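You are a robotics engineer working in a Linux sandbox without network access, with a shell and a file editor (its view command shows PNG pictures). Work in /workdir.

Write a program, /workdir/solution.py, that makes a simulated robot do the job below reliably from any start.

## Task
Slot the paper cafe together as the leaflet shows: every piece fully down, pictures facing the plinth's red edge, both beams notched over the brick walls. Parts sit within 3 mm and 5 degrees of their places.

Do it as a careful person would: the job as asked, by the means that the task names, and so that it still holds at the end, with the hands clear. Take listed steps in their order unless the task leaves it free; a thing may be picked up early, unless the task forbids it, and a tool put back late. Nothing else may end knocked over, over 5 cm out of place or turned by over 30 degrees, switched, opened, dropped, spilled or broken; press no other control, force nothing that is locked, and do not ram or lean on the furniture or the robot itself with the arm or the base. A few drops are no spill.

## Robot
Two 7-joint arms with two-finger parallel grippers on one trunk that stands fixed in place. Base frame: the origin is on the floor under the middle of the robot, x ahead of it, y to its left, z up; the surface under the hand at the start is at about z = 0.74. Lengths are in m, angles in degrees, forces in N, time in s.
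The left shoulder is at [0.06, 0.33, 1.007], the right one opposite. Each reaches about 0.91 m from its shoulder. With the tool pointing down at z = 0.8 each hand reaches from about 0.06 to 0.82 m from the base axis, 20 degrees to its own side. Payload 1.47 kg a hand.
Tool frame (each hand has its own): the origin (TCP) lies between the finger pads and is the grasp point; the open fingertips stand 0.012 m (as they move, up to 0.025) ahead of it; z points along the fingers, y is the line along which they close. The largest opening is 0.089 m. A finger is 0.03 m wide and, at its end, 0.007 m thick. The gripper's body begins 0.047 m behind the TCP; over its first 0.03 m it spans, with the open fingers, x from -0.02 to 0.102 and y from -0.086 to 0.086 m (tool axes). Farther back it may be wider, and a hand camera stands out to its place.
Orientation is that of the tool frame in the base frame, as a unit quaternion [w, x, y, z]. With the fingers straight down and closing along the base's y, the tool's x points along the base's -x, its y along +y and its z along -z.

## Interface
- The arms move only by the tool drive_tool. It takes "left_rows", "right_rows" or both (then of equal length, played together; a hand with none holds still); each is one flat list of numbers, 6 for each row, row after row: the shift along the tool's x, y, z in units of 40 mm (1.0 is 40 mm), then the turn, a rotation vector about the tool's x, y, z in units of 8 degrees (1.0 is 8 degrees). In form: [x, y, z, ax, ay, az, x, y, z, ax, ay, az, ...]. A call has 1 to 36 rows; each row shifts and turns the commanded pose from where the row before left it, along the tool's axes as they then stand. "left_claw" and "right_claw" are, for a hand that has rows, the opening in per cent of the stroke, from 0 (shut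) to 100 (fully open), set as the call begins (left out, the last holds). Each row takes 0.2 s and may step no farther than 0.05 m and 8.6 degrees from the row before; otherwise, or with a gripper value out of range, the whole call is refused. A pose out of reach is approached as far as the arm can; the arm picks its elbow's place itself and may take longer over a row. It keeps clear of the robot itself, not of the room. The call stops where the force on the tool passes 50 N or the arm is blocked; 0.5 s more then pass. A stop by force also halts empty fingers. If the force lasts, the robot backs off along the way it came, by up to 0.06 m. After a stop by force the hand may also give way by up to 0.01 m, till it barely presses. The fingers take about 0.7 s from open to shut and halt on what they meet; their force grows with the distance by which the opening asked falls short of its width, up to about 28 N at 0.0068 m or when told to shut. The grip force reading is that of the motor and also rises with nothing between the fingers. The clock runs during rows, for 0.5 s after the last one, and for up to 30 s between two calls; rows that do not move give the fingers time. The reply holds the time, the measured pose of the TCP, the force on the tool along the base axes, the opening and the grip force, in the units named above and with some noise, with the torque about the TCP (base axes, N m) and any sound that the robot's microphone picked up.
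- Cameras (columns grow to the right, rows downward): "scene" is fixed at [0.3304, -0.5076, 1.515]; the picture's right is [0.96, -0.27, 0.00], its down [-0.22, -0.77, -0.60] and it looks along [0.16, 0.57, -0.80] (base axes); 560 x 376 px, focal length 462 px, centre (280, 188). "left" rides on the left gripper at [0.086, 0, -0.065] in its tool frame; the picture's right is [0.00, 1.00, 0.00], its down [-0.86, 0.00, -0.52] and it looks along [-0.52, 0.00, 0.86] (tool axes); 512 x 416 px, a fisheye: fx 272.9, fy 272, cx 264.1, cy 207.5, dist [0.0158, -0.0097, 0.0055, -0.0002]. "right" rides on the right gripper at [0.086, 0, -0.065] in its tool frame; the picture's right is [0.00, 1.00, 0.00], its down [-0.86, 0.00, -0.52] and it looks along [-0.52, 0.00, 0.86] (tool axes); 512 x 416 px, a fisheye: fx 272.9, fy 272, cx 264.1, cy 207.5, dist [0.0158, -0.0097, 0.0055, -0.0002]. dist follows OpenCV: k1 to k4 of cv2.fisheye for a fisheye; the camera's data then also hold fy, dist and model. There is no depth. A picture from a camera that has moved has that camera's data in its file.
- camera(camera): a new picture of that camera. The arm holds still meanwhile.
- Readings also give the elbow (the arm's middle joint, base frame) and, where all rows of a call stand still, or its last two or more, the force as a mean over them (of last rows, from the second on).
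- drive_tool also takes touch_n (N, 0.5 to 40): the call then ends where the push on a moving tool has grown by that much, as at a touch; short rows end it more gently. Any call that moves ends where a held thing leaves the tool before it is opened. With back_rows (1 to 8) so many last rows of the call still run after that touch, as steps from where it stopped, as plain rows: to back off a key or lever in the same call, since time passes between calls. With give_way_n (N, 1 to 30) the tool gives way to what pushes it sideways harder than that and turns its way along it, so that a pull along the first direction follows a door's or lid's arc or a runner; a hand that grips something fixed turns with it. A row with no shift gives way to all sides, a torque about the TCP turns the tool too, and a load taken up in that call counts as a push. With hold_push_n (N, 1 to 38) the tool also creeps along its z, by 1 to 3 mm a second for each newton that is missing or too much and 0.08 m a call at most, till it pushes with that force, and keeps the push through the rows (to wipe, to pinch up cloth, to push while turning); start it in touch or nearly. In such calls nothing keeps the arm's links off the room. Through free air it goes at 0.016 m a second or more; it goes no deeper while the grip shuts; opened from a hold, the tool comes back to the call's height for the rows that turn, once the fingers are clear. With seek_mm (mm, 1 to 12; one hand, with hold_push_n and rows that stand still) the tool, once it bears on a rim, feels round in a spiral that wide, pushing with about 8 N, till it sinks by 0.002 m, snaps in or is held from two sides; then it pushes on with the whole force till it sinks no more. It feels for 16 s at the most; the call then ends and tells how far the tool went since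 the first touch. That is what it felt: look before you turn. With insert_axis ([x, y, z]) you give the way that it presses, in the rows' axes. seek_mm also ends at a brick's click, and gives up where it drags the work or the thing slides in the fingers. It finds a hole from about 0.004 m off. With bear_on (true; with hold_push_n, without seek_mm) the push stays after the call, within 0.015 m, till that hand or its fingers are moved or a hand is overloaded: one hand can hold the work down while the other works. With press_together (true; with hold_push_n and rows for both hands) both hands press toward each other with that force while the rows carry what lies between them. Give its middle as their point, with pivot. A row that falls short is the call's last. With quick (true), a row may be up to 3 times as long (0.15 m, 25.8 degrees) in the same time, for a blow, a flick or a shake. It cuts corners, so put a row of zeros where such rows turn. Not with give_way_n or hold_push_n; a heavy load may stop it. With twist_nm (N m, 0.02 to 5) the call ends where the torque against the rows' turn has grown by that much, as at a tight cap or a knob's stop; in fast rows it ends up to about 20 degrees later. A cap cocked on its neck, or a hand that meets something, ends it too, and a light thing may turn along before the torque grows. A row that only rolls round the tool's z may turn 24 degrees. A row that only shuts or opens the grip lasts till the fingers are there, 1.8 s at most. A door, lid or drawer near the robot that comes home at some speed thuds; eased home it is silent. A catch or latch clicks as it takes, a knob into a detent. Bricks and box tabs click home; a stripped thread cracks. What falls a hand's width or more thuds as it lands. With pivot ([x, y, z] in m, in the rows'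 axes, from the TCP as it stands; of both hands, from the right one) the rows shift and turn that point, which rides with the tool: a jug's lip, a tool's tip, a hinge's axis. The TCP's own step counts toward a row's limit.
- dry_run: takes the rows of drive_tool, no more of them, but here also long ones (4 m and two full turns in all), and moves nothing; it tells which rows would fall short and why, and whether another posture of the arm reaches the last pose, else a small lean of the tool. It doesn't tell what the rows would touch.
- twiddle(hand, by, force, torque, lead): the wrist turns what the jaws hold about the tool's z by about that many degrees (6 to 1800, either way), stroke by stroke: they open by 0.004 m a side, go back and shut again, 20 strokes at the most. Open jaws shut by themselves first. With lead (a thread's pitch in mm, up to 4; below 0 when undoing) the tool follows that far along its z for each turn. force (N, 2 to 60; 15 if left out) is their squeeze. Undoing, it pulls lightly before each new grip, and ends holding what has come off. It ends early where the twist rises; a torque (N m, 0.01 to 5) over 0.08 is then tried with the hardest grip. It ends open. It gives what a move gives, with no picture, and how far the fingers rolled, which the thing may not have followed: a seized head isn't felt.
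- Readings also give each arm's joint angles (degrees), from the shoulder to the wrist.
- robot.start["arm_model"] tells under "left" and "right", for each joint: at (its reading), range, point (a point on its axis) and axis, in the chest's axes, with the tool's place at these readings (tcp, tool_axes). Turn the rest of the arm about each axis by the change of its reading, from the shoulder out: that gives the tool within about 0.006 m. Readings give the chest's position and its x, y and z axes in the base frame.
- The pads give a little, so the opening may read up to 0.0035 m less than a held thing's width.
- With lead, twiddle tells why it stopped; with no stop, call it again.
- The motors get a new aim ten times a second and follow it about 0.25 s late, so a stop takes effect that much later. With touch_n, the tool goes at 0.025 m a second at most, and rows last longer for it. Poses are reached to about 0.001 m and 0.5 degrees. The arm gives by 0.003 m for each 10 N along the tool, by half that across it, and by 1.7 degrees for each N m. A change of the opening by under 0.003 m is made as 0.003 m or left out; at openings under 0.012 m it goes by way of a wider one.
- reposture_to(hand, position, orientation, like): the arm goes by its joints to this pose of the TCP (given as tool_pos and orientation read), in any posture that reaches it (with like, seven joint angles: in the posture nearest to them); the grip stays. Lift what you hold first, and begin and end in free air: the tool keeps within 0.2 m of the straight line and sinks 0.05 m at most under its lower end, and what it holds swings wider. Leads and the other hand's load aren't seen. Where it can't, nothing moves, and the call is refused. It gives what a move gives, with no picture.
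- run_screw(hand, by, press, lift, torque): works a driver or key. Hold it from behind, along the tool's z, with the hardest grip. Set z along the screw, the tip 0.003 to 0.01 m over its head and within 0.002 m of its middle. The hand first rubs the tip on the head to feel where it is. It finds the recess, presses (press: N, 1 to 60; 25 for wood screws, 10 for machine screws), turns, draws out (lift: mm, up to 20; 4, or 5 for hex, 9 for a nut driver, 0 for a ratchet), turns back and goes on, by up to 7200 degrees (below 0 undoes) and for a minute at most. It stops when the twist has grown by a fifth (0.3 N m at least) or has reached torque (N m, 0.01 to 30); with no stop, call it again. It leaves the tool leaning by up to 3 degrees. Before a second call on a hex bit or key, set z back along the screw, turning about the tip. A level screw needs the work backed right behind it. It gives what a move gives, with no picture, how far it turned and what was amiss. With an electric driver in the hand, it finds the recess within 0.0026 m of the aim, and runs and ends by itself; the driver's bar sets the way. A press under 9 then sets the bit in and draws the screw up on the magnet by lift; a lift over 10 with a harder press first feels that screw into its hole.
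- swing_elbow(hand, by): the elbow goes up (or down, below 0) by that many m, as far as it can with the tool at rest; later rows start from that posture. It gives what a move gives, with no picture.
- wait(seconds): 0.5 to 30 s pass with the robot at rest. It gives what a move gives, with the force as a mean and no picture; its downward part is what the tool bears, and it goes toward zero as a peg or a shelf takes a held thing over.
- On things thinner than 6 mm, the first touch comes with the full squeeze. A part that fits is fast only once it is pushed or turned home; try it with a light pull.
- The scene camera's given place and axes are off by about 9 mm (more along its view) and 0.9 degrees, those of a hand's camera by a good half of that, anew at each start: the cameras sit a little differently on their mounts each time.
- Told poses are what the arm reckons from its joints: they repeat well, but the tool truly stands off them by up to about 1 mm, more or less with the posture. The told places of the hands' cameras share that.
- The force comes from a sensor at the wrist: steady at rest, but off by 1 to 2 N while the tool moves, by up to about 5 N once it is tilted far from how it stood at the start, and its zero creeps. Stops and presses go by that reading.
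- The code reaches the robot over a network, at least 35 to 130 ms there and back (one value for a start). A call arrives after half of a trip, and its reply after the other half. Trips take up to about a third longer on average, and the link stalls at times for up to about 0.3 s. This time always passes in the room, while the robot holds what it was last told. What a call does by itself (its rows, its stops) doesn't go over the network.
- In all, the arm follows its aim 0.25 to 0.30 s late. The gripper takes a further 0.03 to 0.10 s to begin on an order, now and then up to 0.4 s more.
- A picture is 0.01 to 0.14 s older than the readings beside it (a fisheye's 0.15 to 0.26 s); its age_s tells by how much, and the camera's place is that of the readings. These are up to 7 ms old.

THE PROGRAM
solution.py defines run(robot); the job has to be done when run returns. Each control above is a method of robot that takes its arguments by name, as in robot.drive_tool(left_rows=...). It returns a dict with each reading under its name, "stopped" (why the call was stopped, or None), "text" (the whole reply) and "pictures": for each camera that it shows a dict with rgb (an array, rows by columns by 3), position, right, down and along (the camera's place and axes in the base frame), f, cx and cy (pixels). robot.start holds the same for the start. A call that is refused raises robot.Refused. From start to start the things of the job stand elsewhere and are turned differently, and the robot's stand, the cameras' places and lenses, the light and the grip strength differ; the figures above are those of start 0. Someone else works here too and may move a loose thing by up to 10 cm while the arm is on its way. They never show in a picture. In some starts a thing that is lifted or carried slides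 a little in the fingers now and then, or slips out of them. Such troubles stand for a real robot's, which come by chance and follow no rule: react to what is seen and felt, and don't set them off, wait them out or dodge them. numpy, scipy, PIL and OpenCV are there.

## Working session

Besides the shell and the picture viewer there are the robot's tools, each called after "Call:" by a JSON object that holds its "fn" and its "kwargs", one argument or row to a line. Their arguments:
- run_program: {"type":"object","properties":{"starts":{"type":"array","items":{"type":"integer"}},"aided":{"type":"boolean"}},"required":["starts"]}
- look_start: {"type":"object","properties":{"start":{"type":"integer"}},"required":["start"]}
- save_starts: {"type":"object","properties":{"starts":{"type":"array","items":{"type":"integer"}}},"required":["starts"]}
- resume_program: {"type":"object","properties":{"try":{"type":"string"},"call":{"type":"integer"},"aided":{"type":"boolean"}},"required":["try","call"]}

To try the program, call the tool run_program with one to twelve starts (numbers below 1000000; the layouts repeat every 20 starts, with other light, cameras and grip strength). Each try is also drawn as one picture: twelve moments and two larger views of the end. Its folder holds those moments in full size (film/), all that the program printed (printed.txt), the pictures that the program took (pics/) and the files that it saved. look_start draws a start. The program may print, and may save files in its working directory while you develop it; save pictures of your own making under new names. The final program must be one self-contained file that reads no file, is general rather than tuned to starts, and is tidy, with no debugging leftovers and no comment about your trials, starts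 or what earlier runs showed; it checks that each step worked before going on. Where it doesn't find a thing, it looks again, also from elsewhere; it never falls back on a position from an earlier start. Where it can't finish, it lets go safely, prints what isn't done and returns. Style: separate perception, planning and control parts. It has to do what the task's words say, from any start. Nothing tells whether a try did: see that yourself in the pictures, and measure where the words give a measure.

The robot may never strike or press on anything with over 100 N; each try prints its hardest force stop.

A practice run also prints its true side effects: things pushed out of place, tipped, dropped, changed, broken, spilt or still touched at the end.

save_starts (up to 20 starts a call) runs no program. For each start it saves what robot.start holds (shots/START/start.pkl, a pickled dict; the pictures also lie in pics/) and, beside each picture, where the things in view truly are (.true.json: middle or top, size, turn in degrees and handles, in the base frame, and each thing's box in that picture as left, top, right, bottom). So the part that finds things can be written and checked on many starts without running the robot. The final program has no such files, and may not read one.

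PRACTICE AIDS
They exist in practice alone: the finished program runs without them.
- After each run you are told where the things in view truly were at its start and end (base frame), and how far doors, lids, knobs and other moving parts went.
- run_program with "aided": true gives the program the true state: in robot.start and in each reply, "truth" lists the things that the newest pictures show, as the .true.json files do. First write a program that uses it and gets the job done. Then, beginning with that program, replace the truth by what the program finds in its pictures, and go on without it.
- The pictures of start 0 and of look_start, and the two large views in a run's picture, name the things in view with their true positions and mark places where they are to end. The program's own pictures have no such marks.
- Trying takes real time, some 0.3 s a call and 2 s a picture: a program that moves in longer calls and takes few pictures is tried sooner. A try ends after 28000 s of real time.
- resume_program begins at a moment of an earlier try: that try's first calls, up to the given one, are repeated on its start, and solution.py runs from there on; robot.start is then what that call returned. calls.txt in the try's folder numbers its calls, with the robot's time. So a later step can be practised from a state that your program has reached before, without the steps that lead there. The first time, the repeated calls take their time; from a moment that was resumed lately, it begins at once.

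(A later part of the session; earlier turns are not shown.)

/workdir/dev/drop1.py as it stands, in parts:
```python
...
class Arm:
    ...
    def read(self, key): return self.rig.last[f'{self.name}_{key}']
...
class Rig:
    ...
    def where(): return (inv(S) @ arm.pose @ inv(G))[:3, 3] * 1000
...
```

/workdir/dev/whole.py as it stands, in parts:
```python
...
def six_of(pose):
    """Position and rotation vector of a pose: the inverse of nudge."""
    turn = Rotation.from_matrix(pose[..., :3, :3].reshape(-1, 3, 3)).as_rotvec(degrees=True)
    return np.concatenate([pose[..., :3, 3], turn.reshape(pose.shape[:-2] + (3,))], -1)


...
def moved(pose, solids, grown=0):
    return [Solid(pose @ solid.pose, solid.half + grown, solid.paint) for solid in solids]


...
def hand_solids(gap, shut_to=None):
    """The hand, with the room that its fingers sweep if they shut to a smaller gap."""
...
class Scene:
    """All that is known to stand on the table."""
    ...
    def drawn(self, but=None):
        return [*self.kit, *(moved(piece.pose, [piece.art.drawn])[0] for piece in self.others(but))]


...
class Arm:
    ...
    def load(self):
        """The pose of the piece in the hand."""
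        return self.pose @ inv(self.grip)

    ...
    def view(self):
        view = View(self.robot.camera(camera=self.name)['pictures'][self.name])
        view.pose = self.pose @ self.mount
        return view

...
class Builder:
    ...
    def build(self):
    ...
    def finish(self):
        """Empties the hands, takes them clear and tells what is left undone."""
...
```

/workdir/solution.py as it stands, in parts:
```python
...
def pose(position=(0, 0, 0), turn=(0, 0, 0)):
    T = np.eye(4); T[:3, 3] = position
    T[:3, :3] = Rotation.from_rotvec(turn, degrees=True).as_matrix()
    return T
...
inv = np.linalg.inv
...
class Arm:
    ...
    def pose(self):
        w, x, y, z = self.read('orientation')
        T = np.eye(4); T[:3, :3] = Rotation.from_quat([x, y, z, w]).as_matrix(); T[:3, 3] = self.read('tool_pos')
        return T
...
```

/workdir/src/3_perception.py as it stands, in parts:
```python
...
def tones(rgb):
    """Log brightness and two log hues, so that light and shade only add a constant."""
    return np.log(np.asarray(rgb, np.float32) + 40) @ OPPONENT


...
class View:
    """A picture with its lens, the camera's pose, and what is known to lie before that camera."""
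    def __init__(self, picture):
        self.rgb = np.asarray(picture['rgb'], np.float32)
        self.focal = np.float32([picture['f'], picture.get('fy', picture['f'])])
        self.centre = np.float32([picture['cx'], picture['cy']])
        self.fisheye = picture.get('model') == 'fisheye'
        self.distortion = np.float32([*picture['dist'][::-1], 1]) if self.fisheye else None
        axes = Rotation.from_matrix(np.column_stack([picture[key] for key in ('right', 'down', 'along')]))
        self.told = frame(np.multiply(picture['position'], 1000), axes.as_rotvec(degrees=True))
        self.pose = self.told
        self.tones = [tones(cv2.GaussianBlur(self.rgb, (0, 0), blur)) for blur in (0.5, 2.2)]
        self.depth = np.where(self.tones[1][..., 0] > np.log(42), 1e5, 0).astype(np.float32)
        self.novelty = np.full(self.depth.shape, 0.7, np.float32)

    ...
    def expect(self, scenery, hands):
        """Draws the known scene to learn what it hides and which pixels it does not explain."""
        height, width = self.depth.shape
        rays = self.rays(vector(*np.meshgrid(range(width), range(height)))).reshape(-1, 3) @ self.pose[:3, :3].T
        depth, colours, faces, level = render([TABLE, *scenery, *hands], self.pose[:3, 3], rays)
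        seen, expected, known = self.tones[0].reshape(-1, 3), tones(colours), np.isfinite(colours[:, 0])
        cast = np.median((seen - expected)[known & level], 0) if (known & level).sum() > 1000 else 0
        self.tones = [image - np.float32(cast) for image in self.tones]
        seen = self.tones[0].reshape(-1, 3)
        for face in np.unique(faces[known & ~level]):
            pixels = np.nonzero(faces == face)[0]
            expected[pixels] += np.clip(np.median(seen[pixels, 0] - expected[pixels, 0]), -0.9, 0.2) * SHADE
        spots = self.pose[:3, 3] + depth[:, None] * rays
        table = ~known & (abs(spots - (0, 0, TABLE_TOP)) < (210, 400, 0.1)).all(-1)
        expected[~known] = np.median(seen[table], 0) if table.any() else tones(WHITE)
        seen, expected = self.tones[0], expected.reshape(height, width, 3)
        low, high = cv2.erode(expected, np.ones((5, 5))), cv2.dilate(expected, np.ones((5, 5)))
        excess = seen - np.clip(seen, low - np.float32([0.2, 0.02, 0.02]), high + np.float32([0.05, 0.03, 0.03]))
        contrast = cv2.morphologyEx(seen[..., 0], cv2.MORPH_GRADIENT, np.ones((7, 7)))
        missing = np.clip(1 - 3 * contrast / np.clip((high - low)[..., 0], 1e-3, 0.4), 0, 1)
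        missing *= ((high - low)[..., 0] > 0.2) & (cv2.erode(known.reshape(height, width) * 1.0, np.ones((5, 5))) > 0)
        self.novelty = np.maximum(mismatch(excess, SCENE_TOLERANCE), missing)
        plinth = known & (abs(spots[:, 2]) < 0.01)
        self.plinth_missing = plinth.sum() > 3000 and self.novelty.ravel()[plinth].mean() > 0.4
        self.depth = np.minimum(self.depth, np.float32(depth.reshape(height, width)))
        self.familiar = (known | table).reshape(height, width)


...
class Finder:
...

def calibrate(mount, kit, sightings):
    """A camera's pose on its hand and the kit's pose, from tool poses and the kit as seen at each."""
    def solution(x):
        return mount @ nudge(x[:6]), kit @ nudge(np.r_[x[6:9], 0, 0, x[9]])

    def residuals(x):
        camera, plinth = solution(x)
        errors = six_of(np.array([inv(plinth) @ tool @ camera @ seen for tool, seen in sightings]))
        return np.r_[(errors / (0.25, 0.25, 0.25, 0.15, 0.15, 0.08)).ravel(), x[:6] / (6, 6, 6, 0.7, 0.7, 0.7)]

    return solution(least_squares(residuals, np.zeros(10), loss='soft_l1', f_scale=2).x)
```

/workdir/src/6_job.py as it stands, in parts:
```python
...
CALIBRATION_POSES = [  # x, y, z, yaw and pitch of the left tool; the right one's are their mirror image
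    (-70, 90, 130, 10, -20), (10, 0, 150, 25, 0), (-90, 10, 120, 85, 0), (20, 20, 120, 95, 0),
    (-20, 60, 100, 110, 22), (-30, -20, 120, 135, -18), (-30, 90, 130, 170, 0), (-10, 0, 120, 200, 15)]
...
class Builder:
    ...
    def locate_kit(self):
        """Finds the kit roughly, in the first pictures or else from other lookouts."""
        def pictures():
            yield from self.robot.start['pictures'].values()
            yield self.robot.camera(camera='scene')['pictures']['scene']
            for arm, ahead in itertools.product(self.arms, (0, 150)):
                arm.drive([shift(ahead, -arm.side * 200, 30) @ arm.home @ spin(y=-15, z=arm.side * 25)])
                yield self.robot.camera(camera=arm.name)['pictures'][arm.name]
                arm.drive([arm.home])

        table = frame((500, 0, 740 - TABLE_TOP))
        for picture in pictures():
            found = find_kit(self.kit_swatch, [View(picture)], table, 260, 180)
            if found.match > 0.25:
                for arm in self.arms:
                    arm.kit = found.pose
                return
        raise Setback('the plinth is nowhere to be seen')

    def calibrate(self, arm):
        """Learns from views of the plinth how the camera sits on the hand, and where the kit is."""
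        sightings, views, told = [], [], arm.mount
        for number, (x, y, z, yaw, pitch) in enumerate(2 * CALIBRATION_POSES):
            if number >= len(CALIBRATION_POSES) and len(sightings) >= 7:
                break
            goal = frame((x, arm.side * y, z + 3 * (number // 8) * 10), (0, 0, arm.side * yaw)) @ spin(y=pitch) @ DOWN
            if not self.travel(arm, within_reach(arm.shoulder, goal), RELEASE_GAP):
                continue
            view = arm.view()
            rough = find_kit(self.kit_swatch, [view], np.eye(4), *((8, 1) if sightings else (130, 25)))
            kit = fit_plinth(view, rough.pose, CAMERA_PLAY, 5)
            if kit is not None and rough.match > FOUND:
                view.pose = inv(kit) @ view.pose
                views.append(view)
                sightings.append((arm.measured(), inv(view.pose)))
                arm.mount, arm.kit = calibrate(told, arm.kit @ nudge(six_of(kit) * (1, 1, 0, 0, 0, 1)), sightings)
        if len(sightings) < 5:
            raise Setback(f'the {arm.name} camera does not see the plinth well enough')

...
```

```bash
cd /workdir && cat dev/lib.py && ls runs && ls runs/012_start14 && python -c "
import json
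print(json.dumps(json.load(open('shots/0/pics/000_scene.true.json')))[:2500])" 2>/dev/null || ls shots/0 shots/0/pics
```

```text
import glob, pickle, time, sys
src=''.join(open(f).read() for f in sorted(glob.glob('/workdir/src/[1-9]_*.py')))
open('/workdir/dev/whole.py','w').write(src)
sys.path.insert(0,'/workdir/dev')
from whole import *
np.set_printoptions(precision=2, suppress=True, linewidth=200)
def mm(T): T=T.copy(); T[:3,3]*=1000; return T
def tool_of(r,arm):
    w,x,y,z=r[arm+'_orientation']; return frame(np.multiply(r[arm+'_tool_pos'],1000),Rotation.from_quat([x,y,z,w]).as_rotvec(degrees=True))
KEY={'espresso':'espresso machine','dresser':'dresser','plant':'pot plant','counter':'counter','bluechair':'blue chair','table':'round table','redchair':'red chair','flowers':'flower box','chalkboard':'chalkboard','striped':'striped wall','brickL':'left brick wall','brickR':'right brick wall','bunting':'bunting beam','awning':'awning beam'}
RAILAT={'espresso':(30,-175),'dresser':(30,-265),'counter':(30,255),'plant':(30,160),'bluechair':(-45,160),'table':(-45,290),'chalkboard':(-45,222),'redchair':(-45,-165),'flowers':(-45,-270),'striped':(127,0),'brickL':(120,222),'brickR':(120,-222),'bunting':(-110,222),'awning':(-110,-222)}
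def overlay(img,view,art,pose,col=(0,255,0),k=1):
    cs,_=cv2.findContours(art.mask,cv2.RETR_EXTERNAL,cv2.CHAIN_APPROX_NONE)
    c=cs[0][::4,0]/art.SCALE-(art.width/2,0)
    z=1.5*np.sign((inv(pose)@view.pose)[2,3])
    uv=view.pixels(carry(inv(view.pose)@pose,vector(c[:,0],c[:,1],z)))
    cv2.polylines(img,[np.int32((uv+.5)*k*8)],True,col,1,cv2.LINE_AA,3)
002_start11
003_start0
004_start0
005_start0
006_start0
007_start12
008_start14
009_start10
010_start1
010_start12
010_start2
010_start3
011_start2
011_start23
011_start3
012_start14
012_start15
012_start9
calls.txt
film
film.png
pics
printed.txt
shots.pkl
solution.py
{"time_s": 0.0, "things": [{"name": "espresso machine cutout", "centre": [0.45, -0.115, 0.787], "size": [0.051, 0.003, 0.072], "yaw": -90.0, "tilt": 0, "foot_top_z": [0.751, 0.823], "box": [282, 239, 292, 276]}, {"name": "dresser cutout", "centre": [0.45, -0.205, 0.79], "size": [0.053, 0.003, 0.079], "yaw": -90.0, "tilt": 0, "foot_top_z": [0.751, 0.83], "box": [296, 279, 308, 325]}, {"name": "counter cutout", "centre": [0.45, 0.315, 0.781], "size": [0.08, 0.003, 0.059], "yaw": -90.0, "tilt": 0, "foot_top_z": [0.751, 0.81], "box": [233, 86, 242, 118]}, {"name": "pot plant cutout", "centre": [0.45, 0.22, 0.783], "size": [0.031, 0.003, 0.065], "yaw": -90.0, "tilt": 0, "foot_top_z": [0.751, 0.816], "box": [243, 115, 248, 140]}, {"name": "red chair cutout", "centre": [0.375, -0.105, 0.778], "size": [0.025, 0.003, 0.055], "yaw": -90.0, "tilt": 0, "foot_top_z": [0.751, 0.806], "box": [241, 252, 247, 276]}, {"name": "round table cutout", "centre": [0.375, 0.35, 0.776], "size": [0.037, 0.003, 0.05], "yaw": -90.0, "tilt": 0, "foot_top_z": [0.751, 0.801], "box": [200, 87, 206, 108]}, {"name": "blue chair cutout", "centre": [0.375, 0.22, 0.778], "size": [0.024, 0.003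, 0.054], "yaw": -90.0, "tilt": 0, "foot_top_z": [0.751, 0.805], "box": [211, 129, 215, 147]}, {"name": "flower box cutout", "centre": [0.375, -0.21, 0.771], "size": [0.039, 0.003, 0.04], "yaw": -90.0, "tilt": 0, "foot_top_z": [0.751, 0.791], "box": [255, 309, 262, 335]}, {"name": "chalkboard cutout", "centre": [0.375, 0.282, 0.775], "size": [0.031, 0.003, 0.049], "yaw": -90.0, "tilt": 0, "foot_top_z": [0.751, 0.8], "box": [205, 107, 211, 129]}, {"name": "striped wall cutout", "centre": [0.547, 0.06, 0.807], "size": [0.148, 0.003, 0.112], "yaw": -90.0, "tilt": 0, "foot_top_z": [0.751, 0.862], "box": [299, 121, 325, 209]}, {"name": "brick wall cutout", "centre": [0.54, 0.282, 0.807], "size": [0.12, 0.003, 0.112], "yaw": -90.0, "tilt": 0, "foot_top_z": [0.751, 0.862], "box": [271, 86, 286, 127]}, {"name": "brick wall cutout", "centre": [0.54, -0.162, 0.807], "size": [0.12, 0.003, 0.112], "yaw": -90.0, "tilt": 0, "foot_top_z": [0.751, 0.862], "box": [331, 217, 364, 306]}, {"name": "bunting beam cutout", "centre": [0.31, 0.282, 0.764], "size": [0.182, 0.003, 0.027], "yaw": -90.0, "tilt": 0, "foot_top_z": [0.751, 0.778], "box": [173, 96, 187, 160]}, {"name": "awning beam cutout", "centre": [0.31, -0.162, 0.77], "size": [0.182, 0.003, 0.038], "yaw": -90.0, "tilt": 0, "foot_top_z": [0.751, 0.789], "box": [204, 25
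```

```bash
cd /workdir && python - <<'EOF'
import re
def sub(path, old, new, count=1):
    s=open(path).read()
    assert s.count(old)>=1, (path, old)
    open(path,'w').write(s.replace(old,new) if count==0 else s.replace(old,new,count))
sub('src/6_job.py','if found.match > 0.25:','if found.match > 0.18:')
sub('src/6_job.py','''        sightings, views, told = [], [], arm.mount''','''        sightings, told = [], arm.mount''')
sub('src/6_job.py','z + 3 * (number // 8) * 10','z + 30 * (number // len(CALIBRATION_POSES))')
sub('src/6_job.py','''                views.append(view)
                sightings''','''                sightings''')
sub('src/3_perception.py','''        self.depth = np.where(self.tones[1][..., 0] > np.log(42), 1e5, 0).astype(np.float32)
''','''        self.lit = self.tones[1][..., 0] > np.log(42)
        self.depth = np.float32(1e5) * self.lit
''')
sub('src/3_perception.py','''        self.depth = np.minimum(self.depth, np.float32(depth.reshape(height, width)))''','''        self.depth = np.float32(depth.reshape(height, width)) * self.lit''')
EOF
head -30 runs/012_start14/calls.txt; sed -n 1,60p dev/drop1.py | head -80; ls runs/012_start14/pics | head
```

```text
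1 1.4 s reposture_to
2 3.5 s reposture_to
3 3.5 s camera
4 5.9 s drive_tool
5 6.0 s camera
6 7.7 s drive_tool
7 7.8 s camera
8 10.4 s drive_tool
9 10.4 s camera
10 12.0 s drive_tool
11 12.1 s camera
12 13.9 s drive_tool
13 13.9 s camera
14 16.2 s drive_tool
15 16.2 s camera
16 18.2 s drive_tool
17 18.3 s camera
18 20.1 s drive_tool
19 20.1 s camera
20 25.4 s drive_tool
21 27.4 s drive_tool
22 27.6 s camera
23 29.3 s drive_tool
24 29.4 s camera
25 32.0 s drive_tool
26 32.0 s camera
27 33.6 s drive_tool
28 33.7 s camera
29 35.5 s drive_tool
30 35.6 s camera
import pickle
import numpy as np
import cv2
from scipy.optimize import least_squares
from scipy.spatial.transform import Rotation
np.set_printoptions(precision=2, suppress=True, linewidth=200)
MM = 0.001

def pose(position=(0, 0, 0), turn=(0, 0, 0)):
    T = np.eye(4); T[:3, 3] = position
    T[:3, :3] = Rotation.from_rotvec(turn, degrees=True).as_matrix()
    return T
def unpose(T):
    return np.r_[T[:3, 3], Rotation.from_matrix(T[:3, :3]).as_rotvec(degrees=True)]
inv = np.linalg.inv
def apply(T, P): return np.asarray(P) @ T[:3, :3].T + T[:3, 3]
def raised(T, dz): return pose((0, 0, dz)) @ T
def blend(A, B, k):
    d = unpose(inv(A) @ B) * k
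    return A @ pose(d[:3], d[3:])
DOWN = pose(turn=(0, 180, 0))

class View:
    def __init__(self, pic, tool):
        self.rgb = pic['rgb']; self.focal = np.array([pic['f'], pic.get('fy', pic['f'])]); self.centre = np.array([pic['cx'], pic['cy']]); self.dist = pic.get('dist')
        self.told = np.eye(4); self.told[:3, :3] = Rotation.from_matrix(np.column_stack([pic['right'], pic['down'], pic['along']])).as_matrix(); self.told[:3, 3] = pic['position']
        self.tool = tool
    def pixels(self, Q):
        r = np.hypot(Q[..., 0], Q[..., 1]) + 1e-12; th = np.arctan2(r, Q[..., 2])
        s = th * np.polyval([*self.dist[::-1], 1.0], th * th) / r
        return Q[..., :2] * s[..., None] * self.focal + self.centre
    def sample(self, Q):
        uv = self.pixels(Q).astype(np.float32)
        return cv2.remap(self.rgb, uv[..., 0], uv[..., 1], cv2.INTER_LINEAR)

def corners(view, T, reach, res=0.4 * MM):
    n = int(4.5 * MM / res); s = int(reach / res)
    g = np.arange(-n, n + 1); tpl = cv2.GaussianBlur(np.outer(np.sign(g), np.sign(g)).astype(np.float32), (0, 0), 1.5)
    g = np.arange(-n - s, n + s + 1) * res
    grid = np.stack([*np.meshgrid(g, g, indexing='ij'), np.zeros((len(g), len(g)))], -1)
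    P, U = [], []
    for i in range(-3, 5):
        for j in range(-5, 6):
            c = np.array([i * 0.015, j * 0.015, 0])
            m = cv2.matchTemplate(view.sample(apply(T, grid + c)).astype(np.float32).mean(2), tpl * (-1) ** (i + j), cv2.TM_CCOEFF_NORMED)
            a, b = np.unravel_index(m.argmax(), m.shape)
            if m[a, b] < 0.88 or min(a, b) == 0 or max(a, b) == 2 * s: continue
            da = 0.5 * (m[a - 1, b] - m[a + 1, b]) / (m[a - 1, b] - 2 * m[a, b] + m[a + 1, b])
            db = 0.5 * (m[a, b - 1] - m[a, b + 1]) / (m[a, b - 1] - 2 * m[a, b] + m[a, b + 1])
            P.append(c); U.append(view.pixels(apply(T, c + [(a + da - s) * res, (b + db - s) * res, 0])))
    return np.array(P), np.array(U)

def pnp(view, T):
    best = max((corners(view, T @ pose((dx, dy, 0)), 4 * MM) for dx, dy in [(0, 0), (.007, 0), (-.007, 0), (0, .007), (0, -.007)]), key=lambda o: len(o[0]))
    P, U = best
    for it in range(2):
        r = least_squares(lambda d: (view.pixels(apply(T @ pose(d[:3], d[3:]), P)) - U).ravel(), np.zeros(6), loss='soft_l1', f_scale=0.2, x_scale=[1e-3] * 3 + [.3] * 3)
        T = T @ pose(r.x[:3], r.x[3:])
        P, U = corners(view, T, 1.6 * MM)
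    return T, P, U
000_left.json
000_left.png
000_right.json
000_right.png
000_scene.json
000_scene.png
003_scene.json
003_scene.png
005_left.json
005_left.png
```

View /workdir/start0/pics/000_scene.png

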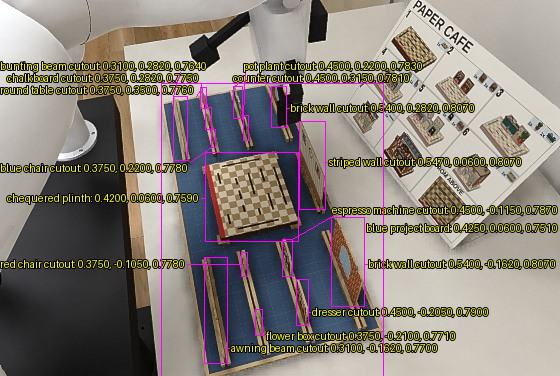

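```bash
cd /workdir && cat > dev/tail.py <<'EOF'


# ======================= development tail (never in the final file) =======================
import time, pickle, traceback, functools
np.set_printoptions(precision=1, suppress=True, linewidth=220)
DEV = dict(depth=0, t=0.0, calls=0, views=[], builder=None, truth=None, events=[])
def say(*a):
    print(f"{DEV['t']:6.1f} #{DEV['calls']:<4d}" + '  ' * DEV['depth'], *a)
def brief(a):
    if isinstance(a, (Arm, Piece)): return a.name
    if isinstance(a, Sighting): return f'S({six_of(a.pose)} gain {a.gain:.2f} match {a.match:.2f} cover {a.cover:.2f})'
    if isinstance(a, Grasp) and np.ndim(a.gap) == 0: return f'G({six_of(a.tool)} gap {a.gap} w {a.width} bite {a.bite} pitch {a.pitch})'
    if isinstance(a, tuple): return '(' + ', '.join(map(brief, a)) + ')'
    if isinstance(a, (bool, np.bool_, str)): return str(a)
    if isinstance(a, (int, float, np.floating)): return f'{a:.1f}'
    return ''
def traced(cls, *names):
    for name in names:
        def wrap(f, name=name):
            @functools.wraps(f)
            def g(self, *a, **k):
                say('>', name, getattr(self, 'name', ''), *[s for s in map(brief, a) if s])
                DEV['depth'] += 1; c = time.process_time()
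                try:
                    r = f(self, *a, **k)
                finally:
                    DEV['depth'] -= 1
                if brief(r): say('<', name, brief(r), f'cpu {time.process_time() - c:.1f}')
                return r
            return g
        setattr(cls, name, wrap(getattr(cls, name)))
class Spy:
    def __init__(self, robot):
        self.r, self.start, self.Refused = robot, robot.start, robot.Refused
    def __getattr__(self, name):
        def call(**k):
            DEV['calls'] += 1
            try:
                reply = getattr(self.r, name)(**k)
            except self.Refused as e:
                say('!! refused', name, e); raise
            DEV['t'] = reply.get('t', DEV['t'])
            if name == 'camera' and 'truth' in reply: DEV['truth'] = reply['truth']
            if name == 'dry_run' and 'fall short' in reply['text']: say('dry:', reply['text'][:200])
            if name == 'drive_tool':
                side = 'left' if 'left_rows' in k else 'right'
                arm = DEV['builder'].arms[side == 'right']
                if reply['stopped'] or 'touch_n' in k or 'sound' in reply or side + '_claw' in k and arm.held is None and k[side + '_claw'] == 0:
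                    arm.readings.update(reply)
                    foot = six_of(inv(arm.held.seat) @ arm.load) if arm.held else ''
                    say('.', side, 'stop:', (reply['stopped'] or '-')[:70], 'F', np.array(reply[side + '_force']), f'gap {arm.gap:.1f}', foot, reply.get('sound', ''))
            return reply
        return call
def truth_of(piece):
    things = DEV['truth']
    if not things: return ''
    things = things['things'] if isinstance(things, dict) else things
    key = piece.name.replace('left ', '').replace('right ', '')
    plinth = [t for t in things if 'plinth' in t['name']]
    if plinth: DEV['plinth'] = np.array(plinth[0]['centre']) * 1000 + (0, 0, 8)
    if 'plinth' not in DEV: return ''
    return ' | '.join(f"{np.array(t['centre']) * 1000 - DEV['plinth']} yaw {t['yaw']} tilt {t['tilt']}" for t in things if key in t['name'])
def told(piece, pose):
    c = (pose @ piece.art.centre)[:3, 3]
    say('=', piece.name, 'centre', c, 'yaw', f'{np.degrees(np.arctan2(pose[1, 0], pose[0, 0])):.1f}', 'tilt', f'{np.degrees(np.arccos(np.clip(pose[2, 1], -1, 1))):.1f}', ' TRUE', truth_of(piece))
def after(cls, name, hook):
    f = getattr(cls, name)
    def g(self, *a, **k):
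        r = f(self, *a, **k); hook(self, r, *a, **k); return r
    setattr(cls, name, g)
def keep_view(self, view, arm, sought=None):
    DEV['views'].append(dict(call=DEV['calls'], arm=arm.name, rgb=np.uint8(view.rgb), focal=view.focal, centre=view.centre, dist=view.distortion, pose=view.pose,
        sought=sought and sought.name, pieces={p.name: p.pose for p in self.scene.pieces}, truth=DEV['truth'], plinth=DEV.get('plinth'),
        arms=[dict(pose=a.pose, gap=a.gap, grip=a.grip, held=a.held and a.held.name, kit=a.kit, mount=a.mount) for a in self.arms]))
after(Builder, 'look', keep_view)
after(Builder, 'settle_view', lambda s, r, arm, view, kit, sought: say('view', arm.name, 'plinth', None if kit is None else np.round(six_of(kit), 2).tolist()))
after(Builder, 'calibrate', lambda s, r, arm: say('kit', six_of(arm.kit), 'mount', six_of(arm.mount)))
after(Builder, 'survey', lambda s, r: [told(p, p.pose) for p in s.scene.pieces if p.pose is not None])
after(Builder, 'measure_grip', lambda s, r, arm, **k: (told(arm.held, arm.load), say('grip', six_of(arm.grip))))
after(Builder, 'check', lambda s, r, p, v: (say('check', brief(r)), told(p, r.pose)))
after(Builder, 'look_before_taking', lambda s, r, arm, p, g: told(p, p.pose))
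after(Builder, 'search', lambda s, r, p: told(p, p.pose))
for name in ('near', 'in_rails', 'anywhere'):
    after(Finder, name, lambda s, r, *a, name=name: say(name, brief(r)))
traced(Builder, 'locate_kit', 'calibrate', 'survey', 'search', 'measure_grip', 'choose_grasp', 'fetch', 'straighten', 'let_go', 'place', 'wall_lean', 'hand_over', 'set_down', 'inspect', 'finish')
traced(Arm, 'insert')
def run(robot):
    spy = Spy(robot)
    builder = DEV['builder'] = Builder(spy)
    try:
        try:
            builder.build()
        except (Setback, robot.Refused) as reason:
            print(f'Cannot go on: {reason}')
        builder.finish()
    except Exception:
        print(traceback.format_exc())
    pickle.dump(DEV['views'], open('views.pkl', 'wb'))
    print('cpu', time.process_time(), 'calls', DEV['calls'], 'attempts', [p.attempts for p in builder.scene.pieces])
EOF
cat > dev/mk.sh <<'EOF'
#!/bin/bash
cd /workdir; cat src/[1-9]_*.py "$@" > solution.py; python -m pyflakes solution.py 2>/dev/null; python -c "import ast;ast.parse(open('solution.py').read())"
EOF
chmod +x dev/mk.sh; dev/mk.sh dev/tail.py; python -c "
import pickle
s=pickle.load(open('shots/0/start.pkl','rb')); print(s.keys())"; grep -n "mean" runs/*/printed.txt | head -3; grep -n "mean force" dev/*.py | head
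```

```text
dict_keys(['stopped', 'text', 't', 'left_tool_pos', 'left_orientation', 'left_force', 'left_ft_torque', 'left_finger_gap', 'left_grasp_force', 'left_joint angles', 'left_elbow', 'right_tool_pos', 'right_orientation', 'right_force', 'right_ft_torque', 'right_finger_gap', 'right_grasp_force', 'right_joint angles', 'right_elbow', 'chest position', 'chest axes', 'pictures', 'arm_model'])
runs/004_start0/printed.txt:6:left_mean force: [-0.35, 0.25, -0.05]
runs/004_start0/printed.txt:15:right_mean force: [0.52, 0.21, 0.1]
runs/004_start0/printed.txt:24:dict_keys(['stopped', 'text', 't', 'left_tool_pos', 'left_orientation', 'left_force', 'left_mean force', 'left_ft_torque', 'left_finger_gap', 'left_grasp_force', 'left_joint angles', 'left_elbow', 'right_tool_pos', 'right_orientation', 'right_force', 'right_mean force', 'right_ft_torque', 'right_finger_gap', 'right_grasp_force', 'right_joint angles', 'right_elbow', "right joints allow a turn about the tool's z of", 'chest position', 'chest axes', 'pictures']) []
dev/drop1.py:236:                arm.drive([], still=3, contact=True); F = arm.read('mean force'); rel = unpose(inv(S) @ arm.pose @ inv(G0)) * [1000, 1000, 1000, 1, 1, 1]
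dev/ex4.py:27:            print(name, 'grip', r[hand + '_finger_gap'], r[hand + '_grasp_force'], r[hand + '_mean force'])
dev/whole.py:1179:        return self.read('mean force') @ self.kit[:3, :3]
```

Call:
{"fn": "run_program", "kwargs": {
  "starts": [0],
  "aided": true
}}

```text
start 0: the program ran to its end; ended at 1018 s after 1372 calls; force stops 0; side effects: none; picture: runs/013_start0/film.png
truly, at the start (base frame, m): espresso machine cutout middle [0.45, -0.115, 0.787], turned -90.0 degrees; dresser cutout middle [0.45, -0.205, 0.79], turned -90.0 degrees; counter cutout middle [0.45, 0.315, 0.781], turned -90.0 degrees; pot plant cutout middle [0.45, 0.22, 0.783], turned -90.0 degrees; red chair cutout middle [0.375, -0.105, 0.778], turned -90.0 degrees; round table cutout middle [0.375, 0.35, 0.776], turned -90.0 degrees; blue chair cutout middle [0.375, 0.22, 0.778], turned -90.0 degrees; flower box cutout middle [0.375, -0.21, 0.771], turned -90.0 degrees; chalkboard cutout middle [0.375, 0.282, 0.775], turned -90.0 degrees; striped wall cutout middle [0.547, 0.06, 0.807], turned -90.0 degrees; brick wall cutout middle [0.54, 0.282, 0.807], turned -90.0 degrees; brick wall cutout middle [0.54, -0.162, 0.807], turned -90.0 degrees; bunting beam cutout middle [0.31, 0.282, 0.764], turned -90.0 degrees; awning beam cutout middle [0.31, -0.162, 0.77], turned -90.0 degrees; chequered plinth middle [0.42, 0.06, 0.759], turned -90.0 degrees; blue project board middle [0.425, 0.06, 0.751], turned -90.0 degrees
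truly, at the end (base frame, m): espresso machine cutout middle [0.456, 0.097, 0.792], turned -90.0 degrees; dresser cutout middle [0.45, -0.205, 0.79], turned -90.0 degrees; counter cutout middle [0.45, 0.315, 0.781], turned -90.0 degrees; pot plant cutout middle [0.45, 0.22, 0.783], turned -90.0 degrees; red chair cutout middle [0.375, -0.105, 0.778], turned -90.0 degrees; round table cutout middle [0.375, 0.35, 0.776], turned -90.0 degrees; blue chair cutout middle [0.375, 0.22, 0.778], turned -90.0 degrees; chalkboard cutout middle [0.375, 0.282, 0.775], turned -90.0 degrees; striped wall cutout middle [0.547, 0.06, 0.807], turned -90.0 degrees; brick wall cutout middle [0.54, 0.282, 0.807], turned -90.0 degrees; brick wall cutout middle [0.54, -0.162, 0.807], turned -90.0 degrees; bunting beam cutout middle [0.31, 0.282, 0.764], turned -90.0 degrees; awning beam cutout middle [0.31, -0.162, 0.77], turned -90.0 degrees; chequered plinth middle [0.42, 0.06, 0.759], turned -90.0 degrees; blue project board middle [0.425, 0.06, 0.751], turned -90.0 degrees; paper cafe leaflet middle [0.817, 0.067, 0.873], turned -79.0 degrees
 joint 1 at its end (1 is at the shoulder); short by 0.069 m and 1.0 degrees; another posture of the arm reaches the last pose)
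Cannot go on: the left arm finds no free way
 905.9 #1362 > finish 
 905.9 #1363   dry: right hand would fall short: row 2 (row 2: joint 1 at its end (1 is at the shoulder); short by 0.041 m and 0.0 degrees; another posture of the arm reaches the last pose)
 905.9 #1364   dry: right hand would fall short: row 3 (row 3: joint 1 at its end (1 is at the shoulder); short by 0.041 m and 0.0 degrees; another posture of the arm reaches the last pose)
 905.9 #1365   dry: right hand would fall short: row 2 (row 2: joint 1 at its end (1 is at the shoulder); short by 0.055 m and 0.0 degrees; another posture of the arm reaches the last pose)
 905.9 #1366   dry: right hand would fall short: row 3 (row 3: joint 1 at its end (1 is at the shoulder); short by 0.045 m and 1.0 degrees; another posture of the arm reaches the last pose)
 905.9 #1367   dry: right hand would fall short: row 2, 3 (row 2: joint 1 at its end (1 is at the shoulder); short by 0.069 m and 1.0 degrees; another posture of the arm reaches the last pose)
The left hand may not be clear: the right arm finds no free way
 905.9 #1368   dry: right hand would fall short: row 2 (row 2: joint 1 at its end (1 is at the shoulder); short by 0.041 m and 0.0 degrees; another posture of the arm reaches the last pose)
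 905.9 #1369   dry: right hand would fall short: row 3 (row 3: joint 1 at its end (1 is at the shoulder); short by 0.041 m and 0.0 degrees; another posture of the arm reaches the last pose)
 905.9 #1370   dry: right hand would fall short: row 2 (row 2: joint 1 at its end (1 is at the shoulder); short by 0.055 m and 0.0 degrees; another posture of the arm reaches the last pose)
 905.9 #1371   dry: right hand would fall short: row 3 (row 3: joint 1 at its end (1 is at the shoulder); short by 0.045 m and 1.0 degrees; another posture of the arm reaches the last pose)
 905.9 #1372   dry: right hand would fall short: row 2, 3 (row 2: joint 1 at its end (1 is at the shoulder); short by 0.069 m and 1.0 degrees; another posture of the arm reaches the last pose)
The right hand may not be clear: the left arm finds no free way
Not in place: dresser, pot plant, counter, blue chair, round table, red chair, flower box, chalkboard, striped wall, left brick wall, right brick wall, bunting beam, awning beam
cpu 292.974456947 calls 1372 attempts [2, 16, 16, 16, 16, 16, 16, 16, 16, 16, 16, 16, 1, 6]
```

```bash
cd /workdir && head -150 runs/013_start0/printed.txt | cut -c1-260
```

```text
   8.6 #2    > locate_kit 
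   8.6 #2    > survey 
   8.6 #2      > calibrate  left
  27.1 #26       kit [419.6  59.8 767.2   0.    0.   -0.3] mount [ 85.    2.4 -58.6 -24.2 -23.9  87.8]
  32.4 #30     view left plinth [-1.03, -0.22, 0.27, -0.04, 0.13, 0.0]
  35.0 #33     view left plinth [0.01, 0.18, -0.06, -0.03, 0.01, -0.02]
  43.1 #35     > calibrate  right
  61.7 #59       kit [420.1  60.4 767.2   0.    0.   -0.1] mount [ 90.6  -6.6 -61.3 -24.9 -24.4  87.7]
  70.6 #63     view right plinth [0.01, -0.35, 0.73, -0.02, -0.01, 0.02]
  73.0 #66     view right plinth [0.35, 0.56, -0.67, 0.03, -0.01, 0.03]
  73.0 #66     in_rails S([127.    0.1 -16.   69.3 -69.3 -69.2] gain 0.13 match 0.21 cover 0.59)
  73.0 #66     in_rails S([120.  222.3 -16.   69.3  69.3  69.3] gain 0.34 match 0.43 cover 0.77)
  73.0 #66     in_rails S([ 120.  -222.3  -16.    69.2  -69.2  -69.3] gain 0.19 match 0.36 cover 0.50)
  73.0 #66     in_rails S([-45.  320.7 -16.   67.4  67.4  70.5] gain -0.01 match -0.16 cover 0.02)
  73.0 #66     in_rails S([-45.  326.5 -16.   67.4  67.4  70.5] gain -0.01 match -0.29 cover 0.02)
  73.0 #66     in_rails S([  30.  -265.   -16.    69.3  -69.3  -69.3] gain 0.17 match 0.32 cover 0.50)
  73.0 #66     in_rails S([ 30.  255.4 -16.   69.  -69.  -69.5] gain 0.26 match 0.43 cover 0.58)
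  73.0 #66     in_rails S([  30.  -175.1  -16.    69.2  -69.2  -69.3] gain 0.19 match 0.28 cover 0.67)
  73.0 #66     in_rails S([ 30.  160.1 -16.   69.3 -69.3 -69.3] gain 0.20 match 0.29 cover 0.66)
  73.0 #66     in_rails S([ -45.  -266.9  -16.    66.6   66.6   70.9] gain 0.01 match 0.06 cover 0.20)
  73.0 #66     in_rails S([-45.  300.5 -16.   67.4  67.4  70.5] gain -0.00 match -0.03 cover 0.01)
  73.0 #66     in_rails S([ -45.  -264.6  -16.    66.    66.    71.3] gain 0.02 match 0.07 cover 0.18)
  73.0 #66     in_rails S([ -45.  -164.8  -16.    69.4   69.4   69.2] gain 0.04 match 0.10 cover 0.40)
  73.0 #66     in_rails S([ -45.  -164.8  -16.    69.5  -69.5  -69.2] gain 0.06 match 0.14 cover 0.39)
  73.0 #66     > search  blue chair
  82.2 #71       view left plinth [1.36, -0.9, 0.3, -0.25, -0.02, 0.03]
  85.4 #74       view left plinth [0.74, 1.96, -0.37, -0.0, -0.06, 0.07]
  89.1 #77       view left plinth [-0.96, -0.68, 0.05, -0.06, -0.14, -0.07]
  94.0 #80       view left plinth [-0.16, -0.14, -0.36, 0.06, 0.11, -0.02]
  94.0 #80       anywhere S([ -46.  -174.9  -11.4   44.6  -78.1  -49.3] gain 0.05 match 0.07 cover 0.70)
 105.3 #83       view left plinth [-0.13, 0.21, -0.45, 0.03, 0.21, 0.1]
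 110.1 #86       view left plinth [0.28, -0.15, 0.32, -0.03, -0.16, -0.12]
 110.1 #86       anywhere S([ -46.  -176.   -12.7   42.5  -79.5  -47.3] gain 0.17 match 0.09 cover 1.95)
 110.1 #87       view left plinth [0.31, 0.04, 0.14, 0.02, -0.16, 0.08]
 119.1 #90       view left plinth [-0.43, -0.23, 0.37, 0.05, -0.06, 0.04]
 122.0 #93       view left plinth [-0.73, -0.1, -0.1, 0.03, 0.17, -0.2]
 131.1 #97       view left plinth [0.65, -0.55, -0.2, -0.14, 0.05, 0.2]
 131.1 #97       anywhere S([ -10.6 -143.7   26.7 -121.8   44.7  -41.3] gain 0.00 match 0.04 cover 0.00)
 138.1 #100      view left plinth [1.2, 1.81, 0.34, -0.21, 0.1, -0.03]
 142.3 #103      view left plinth [-0.45, -0.42, -0.07, 0.02, -0.12, 0.09]
 147.6 #106      view left plinth [-0.7, -0.03, -0.22, 0.0, 0.12, -0.23]
 150.2 #109      view left plinth [0.17, -0.93, 0.29, 0.12, 0.17, 0.06]
 150.2 #109      anywhere S([130.5 -73.1  88.6  13.8 -99.3 -23.8] gain 0.22 match 0.36 cover 0.58)
 156.9 #112      view left plinth [0.21, 0.95, -0.99, -0.03, -0.03, 0.24]
 159.2 #115      view left plinth [-0.37, -0.87, 0.17, 0.01, 0.23, -0.24]
 159.2 #115      anywhere S([ 131.8  -64.7   85.7   -0.6 -109.8   -3.1] gain 0.50 match 0.27 cover 1.79)
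 159.2 #115      = blue chair centre [132.7 -37.8  86.6] yaw -176.7 tilt 88.1  TRUE [-45. 160.  11.] yaw -90.0 tilt 0
 159.2 #115    > search  round table
 165.8 #118      view left plinth [0.33, 1.11, 0.46, 0.17, 0.18, 0.18]
 170.0 #121      view left plinth [-0.11, -1.17, -0.17, 0.15, 0.09, 0.06]
 175.1 #124      view left plinth [0.46, -0.14, 0.68, -0.0, -0.14, -0.03]
 177.2 #127      view left plinth [0.28, 0.81, -0.24, -0.1, -0.2, -0.12]
 177.2 #127      anywhere S([117.1 -95.5  89.5  71.1  78.6  24.8] gain -0.00 match -0.00 cover 0.00)
 184.0 #130      view left plinth [-0.43, 0.09, 0.04, 0.1, -0.04, 0.07]
 188.2 #133      view left plinth [-0.17, -1.37, 0.17, -0.17, 0.06, -0.15]
 196.1 #136      view left plinth [-0.63, 0.81, -0.02, 0.02, -0.01, -0.14]
 199.7 #139      view left plinth [0.71, 0.24, 0.17, 0.0, -0.16, 0.25]
 199.7 #139      anywhere S([   9.  -167.7   68.8  -13.5 -140.1    0.4] gain 0.04 match 0.10 cover 0.35)
 207.6 #142      view left plinth [-0.58, 0.3, -0.17, 0.15, 0.06, 0.02]
 209.9 #145      view left plinth [0.26, -0.23, -0.54, 0.02, 0.05, -0.08]
 214.2 #148      view left plinth [0.46, -0.25, 0.35, -0.06, -0.07, 0.01]
 221.9 #151      view left plinth [-0.07, 0.38, 0.39, 0.04, 0.05, -0.01]
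 221.9 #151      anywhere S([149.8 -46.2   1.7   5.4 -99.   -5.9] gain 0.03 match 0.24 cover 0.08)
 236.8 #157      view right plinth [0.89, -0.28, 0.75, 0.09, -0.07, -0.06]
 239.8 #160      view right plinth None
 244.0 #163      view right plinth [-0.37, 0.3, -1.36, 0.09, 0.02, 0.07]
 247.2 #166      view right plinth [-0.15, -0.9, 1.22, 0.07, -0.05, 0.03]
 247.2 #166      anywhere S([  33.  -265.    58.   -78.6  -65.3   75.6] gain 0.02 match 0.23 cover 0.05)
 260.3 #171      view left plinth None
 263.9 #174      view left plinth None
 267.7 #177      view left plinth [-1.79, 0.27, -0.39, 0.13, -0.19, 0.07]
 271.5 #180      view left plinth None
 271.5 #180      anywhere S([-45.7 288.9 -15.1  68.4 -67.4 -69.5] gain 0.18 match 0.20 cover 0.87)
 284.8 #184      view left plinth None
 287.4 #187      view left plinth None
 287.4 #187      anywhere S([-45.1 289.1 -15.1  69.  -68.  -69. ] gain 0.55 match 0.25 cover 2.17)
 287.4 #187      = round table centre [-44.7 289.1   9.7] yaw -89.2 tilt 0.9  TRUE [-45. 290.   9.] yaw -90.0 tilt 0
 287.4 #187    > search  red chair
 295.9 #190      view left plinth [1.42, -0.91, 0.15, -0.03, -0.16, -0.05]
 298.1 #193      view left plinth [-0.4, 0.1, -0.13, -0.14, -0.13, -0.12]
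 300.2 #196      view left plinth [0.43, -0.33, 0.54, -0.13, 0.01, 0.05]
 305.7 #199      view left plinth [-0.13, 0.77, -0.56, -0.03, -0.19, -0.02]
 305.7 #199      anywhere S([ -44.1  146.4   12.4   39.5 -114.8   46.9] gain 0.05 match 0.12 cover 0.37)
 311.9 #202      view left plinth [-0.58, -1.16, 0.75, 0.07, -0.05, 0.02]
 315.2 #205      view left plinth [-0.25, 0.45, -1.12, 0.21, 0.14, -0.11]
 323.1 #208      view left plinth [0.52, -0.13, 0.74, -0.03, 0.11, 0.18]
 326.6 #211      view left plinth [1.16, -0.57, -0.32, -0.05, -0.05, -0.19]
 326.6 #211      anywhere S([  34.3 -178.1   36.9  -17.3   30.2  -73.8] gain 0.00 match 0.02 cover 0.01)
 333.3 #214      view left plinth [0.44, 2.05, -0.35, -0.04, -0.3, 0.16]
 339.6 #217      view left plinth [-0.54, 0.66, 0.08, 0.08, 0.07, 0.01]
 341.9 #220      view left plinth [-0.74, -0.82, 0.41, 0.31, 0.15, 0.04]
 349.6 #223      view left plinth [0.32, -0.79, -0.11, 0.02, 0.07, -0.15]
 349.6 #223      anywhere S([131.7  64.1  85.8 139.9  -4.  -99.5] gain 0.32 match 0.35 cover 0.89)
 358.9 #226      view left plinth [-0.03, 0.99, 0.36, 0.11, -0.08, 0.17]
 361.8 #229      view left plinth [-0.28, -0.37, 0.28, -0.05, -0.02, -0.12]
 361.8 #229      anywhere S([132.7  66.5  83.5 143.1  -1.6 -88.6] gain 1.06 match 0.33 cover 3.14)
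 361.8 #229      = red chair centre [135.1  40.1  88.4] yaw -15.2 tilt 79.5  TRUE [ -45. -165.   11.] yaw -90.0 tilt 0
 361.8 #229    > search  flower box
 369.4 #232      view left plinth [-0.2, -1.04, -0.38, -0.03, 0.02, -0.04]
 372.4 #235      view left plinth [-0.59, 0.51, -0.53, 0.15, 0.19, 0.07]
 379.7 #238      view left plinth [0.83, -0.16, 0.16, -0.1, 0.01, 0.16]
 381.8 #241      view left plinth [0.09, -0.85, 0.29, -0.11, 0.11, -0.2]
 381.8 #241      anywhere S([ 47.5 171.9  15.1 -20.5  75.5  55.7] gain -0.00 match -0.00 cover 0.00)
 388.2 #244      view left plinth [0.45, -0.52, -0.17, -0.24, 0.02, -0.01]
 396.5 #247      view left plinth [-1.01, 1.28, -0.11, 0.11, 0.08, 0.03]
 399.6 #250      view left plinth [1.0, 0.61, 0.72, 0.16, -0.08, -0.0]
 403.1 #253      view left plinth [-0.17, -0.53, -0.73, 0.11, -0.03, 0.12]
 403.1 #253      anywhere S([  64.7 -133.1  -12.1   28.6 -139.3  -62.5] gain -0.00 match -0.00 cover 0.00)
 409.8 #256      view left plinth [0.2, 0.82, -0.03, 0.07, -0.07, 0.0]
 413.5 #259      view left plinth [-1.16, -0.62, 0.45, 0.03, 0.07, -0.09]
 417.1 #262      view left plinth [0.76, -0.06, -0.39, -0.04, 0.05, -0.01]
 424.0 #265      view left plinth [-0.11, 0.18, -0.44, -0.11, -0.08, 0.01]
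 424.0 #265      anywhere S([131.6 -56.3  33.1  90.6  60.5  84.7] gain 0.04 match 0.31 cover 0.11)
 431.0 #268      view left plinth [-0.93, 0.1, -0.3, 0.05, 0.01, 0.12]
 438.7 #271      view left plinth [0.4, -1.02, 0.33, 0.0, 0.03, 0.01]
 442.4 #274      view left plinth [-0.57, 1.23, 0.01, 0.16, 0.01, -0.05]
 445.7 #277      view left plinth None
 445.7 #277      anywhere S([ 34.7 244.7  15.4   1.1  88.7  -1. ] gain 0.01 match 0.06 cover 0.16)
 452.7 #280      view left plinth [1.07, 2.06, 0.71, -0.06, 0.08, 0.21]
 456.6 #283      view left plinth [-1.37, -2.58, -0.22, -0.11, -0.16, -0.45]
 460.6 #286      view left plinth None
 471.5 #290      view left plinth [0.45, -0.29, -0.78, 0.07, -0.16, 0.16]
 471.5 #290      anywhere S([123.9 212.4   0.9  88.   66.7  76.5] gain 0.04 match 0.36 cover 0.09)
 488.9 #296      view right plinth [0.72, 0.73, 0.43, 0.05, -0.04, -0.2]
 492.6 #299      view right plinth None
 496.6 #302      view right plinth None
 499.3 #305      view right plinth None
 499.3 #305      anywhere S([-108.9 -248.1    4.3    0.3  -84.     0.3] gain 0.02 match 0.02 cover 0.71)
 506.5 #308      view right plinth [0.31, 0.55, -0.62, 0.13, -0.04, 0.03]
 508.6 #311      view right plinth [-0.99, 0.47, -0.39, 0.14, 0.0, -0.02]
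 512.8 #314      view right plinth None
 519.8 #317      view right plinth None
 519.8 #317      anywhere S([  32.4 -268.3   21.5   66.7  -70.9  -66.6] gain 0.28 match 0.30 cover 0.91)
 529.0 #320      view right plinth None
 532.2 #323      view right plinth [0.52, -0.79, -0.94, -0.01, 0.13, 0.11]
 532.2 #323      anywhere S([  33.2 -263.4   21.9   75.2  -66.8  -73.8] gain 0.61 match 0.21 cover 2.86)
 532.2 #323      = flower box centre [  32.8 -265.8   41.8] yaw -90.0 tilt 7.0  TRUE [ -45. -270.    4.] yaw -90.0 tilt 0
 532.2 #323    > search  chalkboard
 544.3 #328      view left plinth [0.87, -0.59, 0.82, -0.24, -0.09, -0.02]
 551.3 #331      view left plinth [-0.02, 1.21, -0.12, 0.1, 0.04, 0.13]
 556.0 #334      view left plinth [-0.61, 0.12, -0.19, 0.15, 0.12, 0.06]
 559.3 #337      view left plinth [0.32, -1.08, 0.14, 0.07, 0.06, -0.09]
 559.3 #337      anywhere S([-110.6 -201.7   16.5 -103.6  -16.3  143. ] gain 0.05 match 0.16 cover 0.32)
 565.3 #340      view left plinth [0.49, -0.14, 0.35, -0.04, 0.05, -0.05]
chalkboard: the left camera finds no place to look from
 565.3 #340    > search  bunting beam
 567.6 #343      view left plinth [0.78, 1.53, -0.39, -0.01, -0.18, 0.05]
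 572.1 #346      view left plinth [-0.38, -0.63, -0.12, -0.12, -0.18, -0.09]
 576.1 #349      view left plinth [-0.52, -0.28, 0.33, 0.02, -0.01, -0.09]
 585.8 #353      view left plinth [0.08, -0.67, -0.01, -0.02, -0.06, -0.06]
```

```bash
cd /workdir && cat >> dev/lib.py <<'EOF'
def load_view(d):
    pic=dict(rgb=d['rgb'],f=d['focal'][0],fy=d['focal'][1],cx=d['centre'][0],cy=d['centre'][1],model='fisheye',dist=list(d['dist'][:4][::-1]),right=[1,0,0],down=[0,1,0],along=[0,0,1],position=[0,0,0])
    v=View(pic); v.pose=d['pose']; return v
def hands_of(d):
    return [s for a in d['arms'] for s in moved(a['pose'],hand_solids(a['gap']),1.5)]
def scene_of(d):
    sc=Scene()
    for p in sc.pieces: p.pose=d['pieces'][p.name]
    return sc
def named(sc,name): return next((p for p in sc.pieces if p.name==name),None)
def expected_view(d):
    v=load_view(d); sc=scene_of(d); v.expect(sc.drawn(named(sc,d['sought'])),hands_of(d)); return v,sc
def panel(v):
    nov=cv2.cvtColor(np.uint8(v.novelty*255),cv2.COLOR_GRAY2RGB); nov[v.depth==0]=(255,0,0)
    return np.uint8(v.rgb),nov
def save(name,rows):
    cv2.imwrite('/workdir/view/'+name+'.png',np.vstack([np.hstack(r) for r in rows])[:,:,::-1])
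def views_of(run): return pickle.load(open(glob.glob(f'/workdir/runs/{run}*/views.pkl')[0],'rb'))
EOF
cat > dev/v1.py <<'EOF'
from lib import *
V=views_of(sys.argv[1]); calls=list(map(int,sys.argv[2:]))
P=[panel(expected_view(d)[0]) for d in V if d['call'] in calls]
save('a',[[p[0] for p in P],[p[1] for p in P]])
EOF
cd dev && python v1.py 013 30 33 63 66
```

```text
(no output)
```

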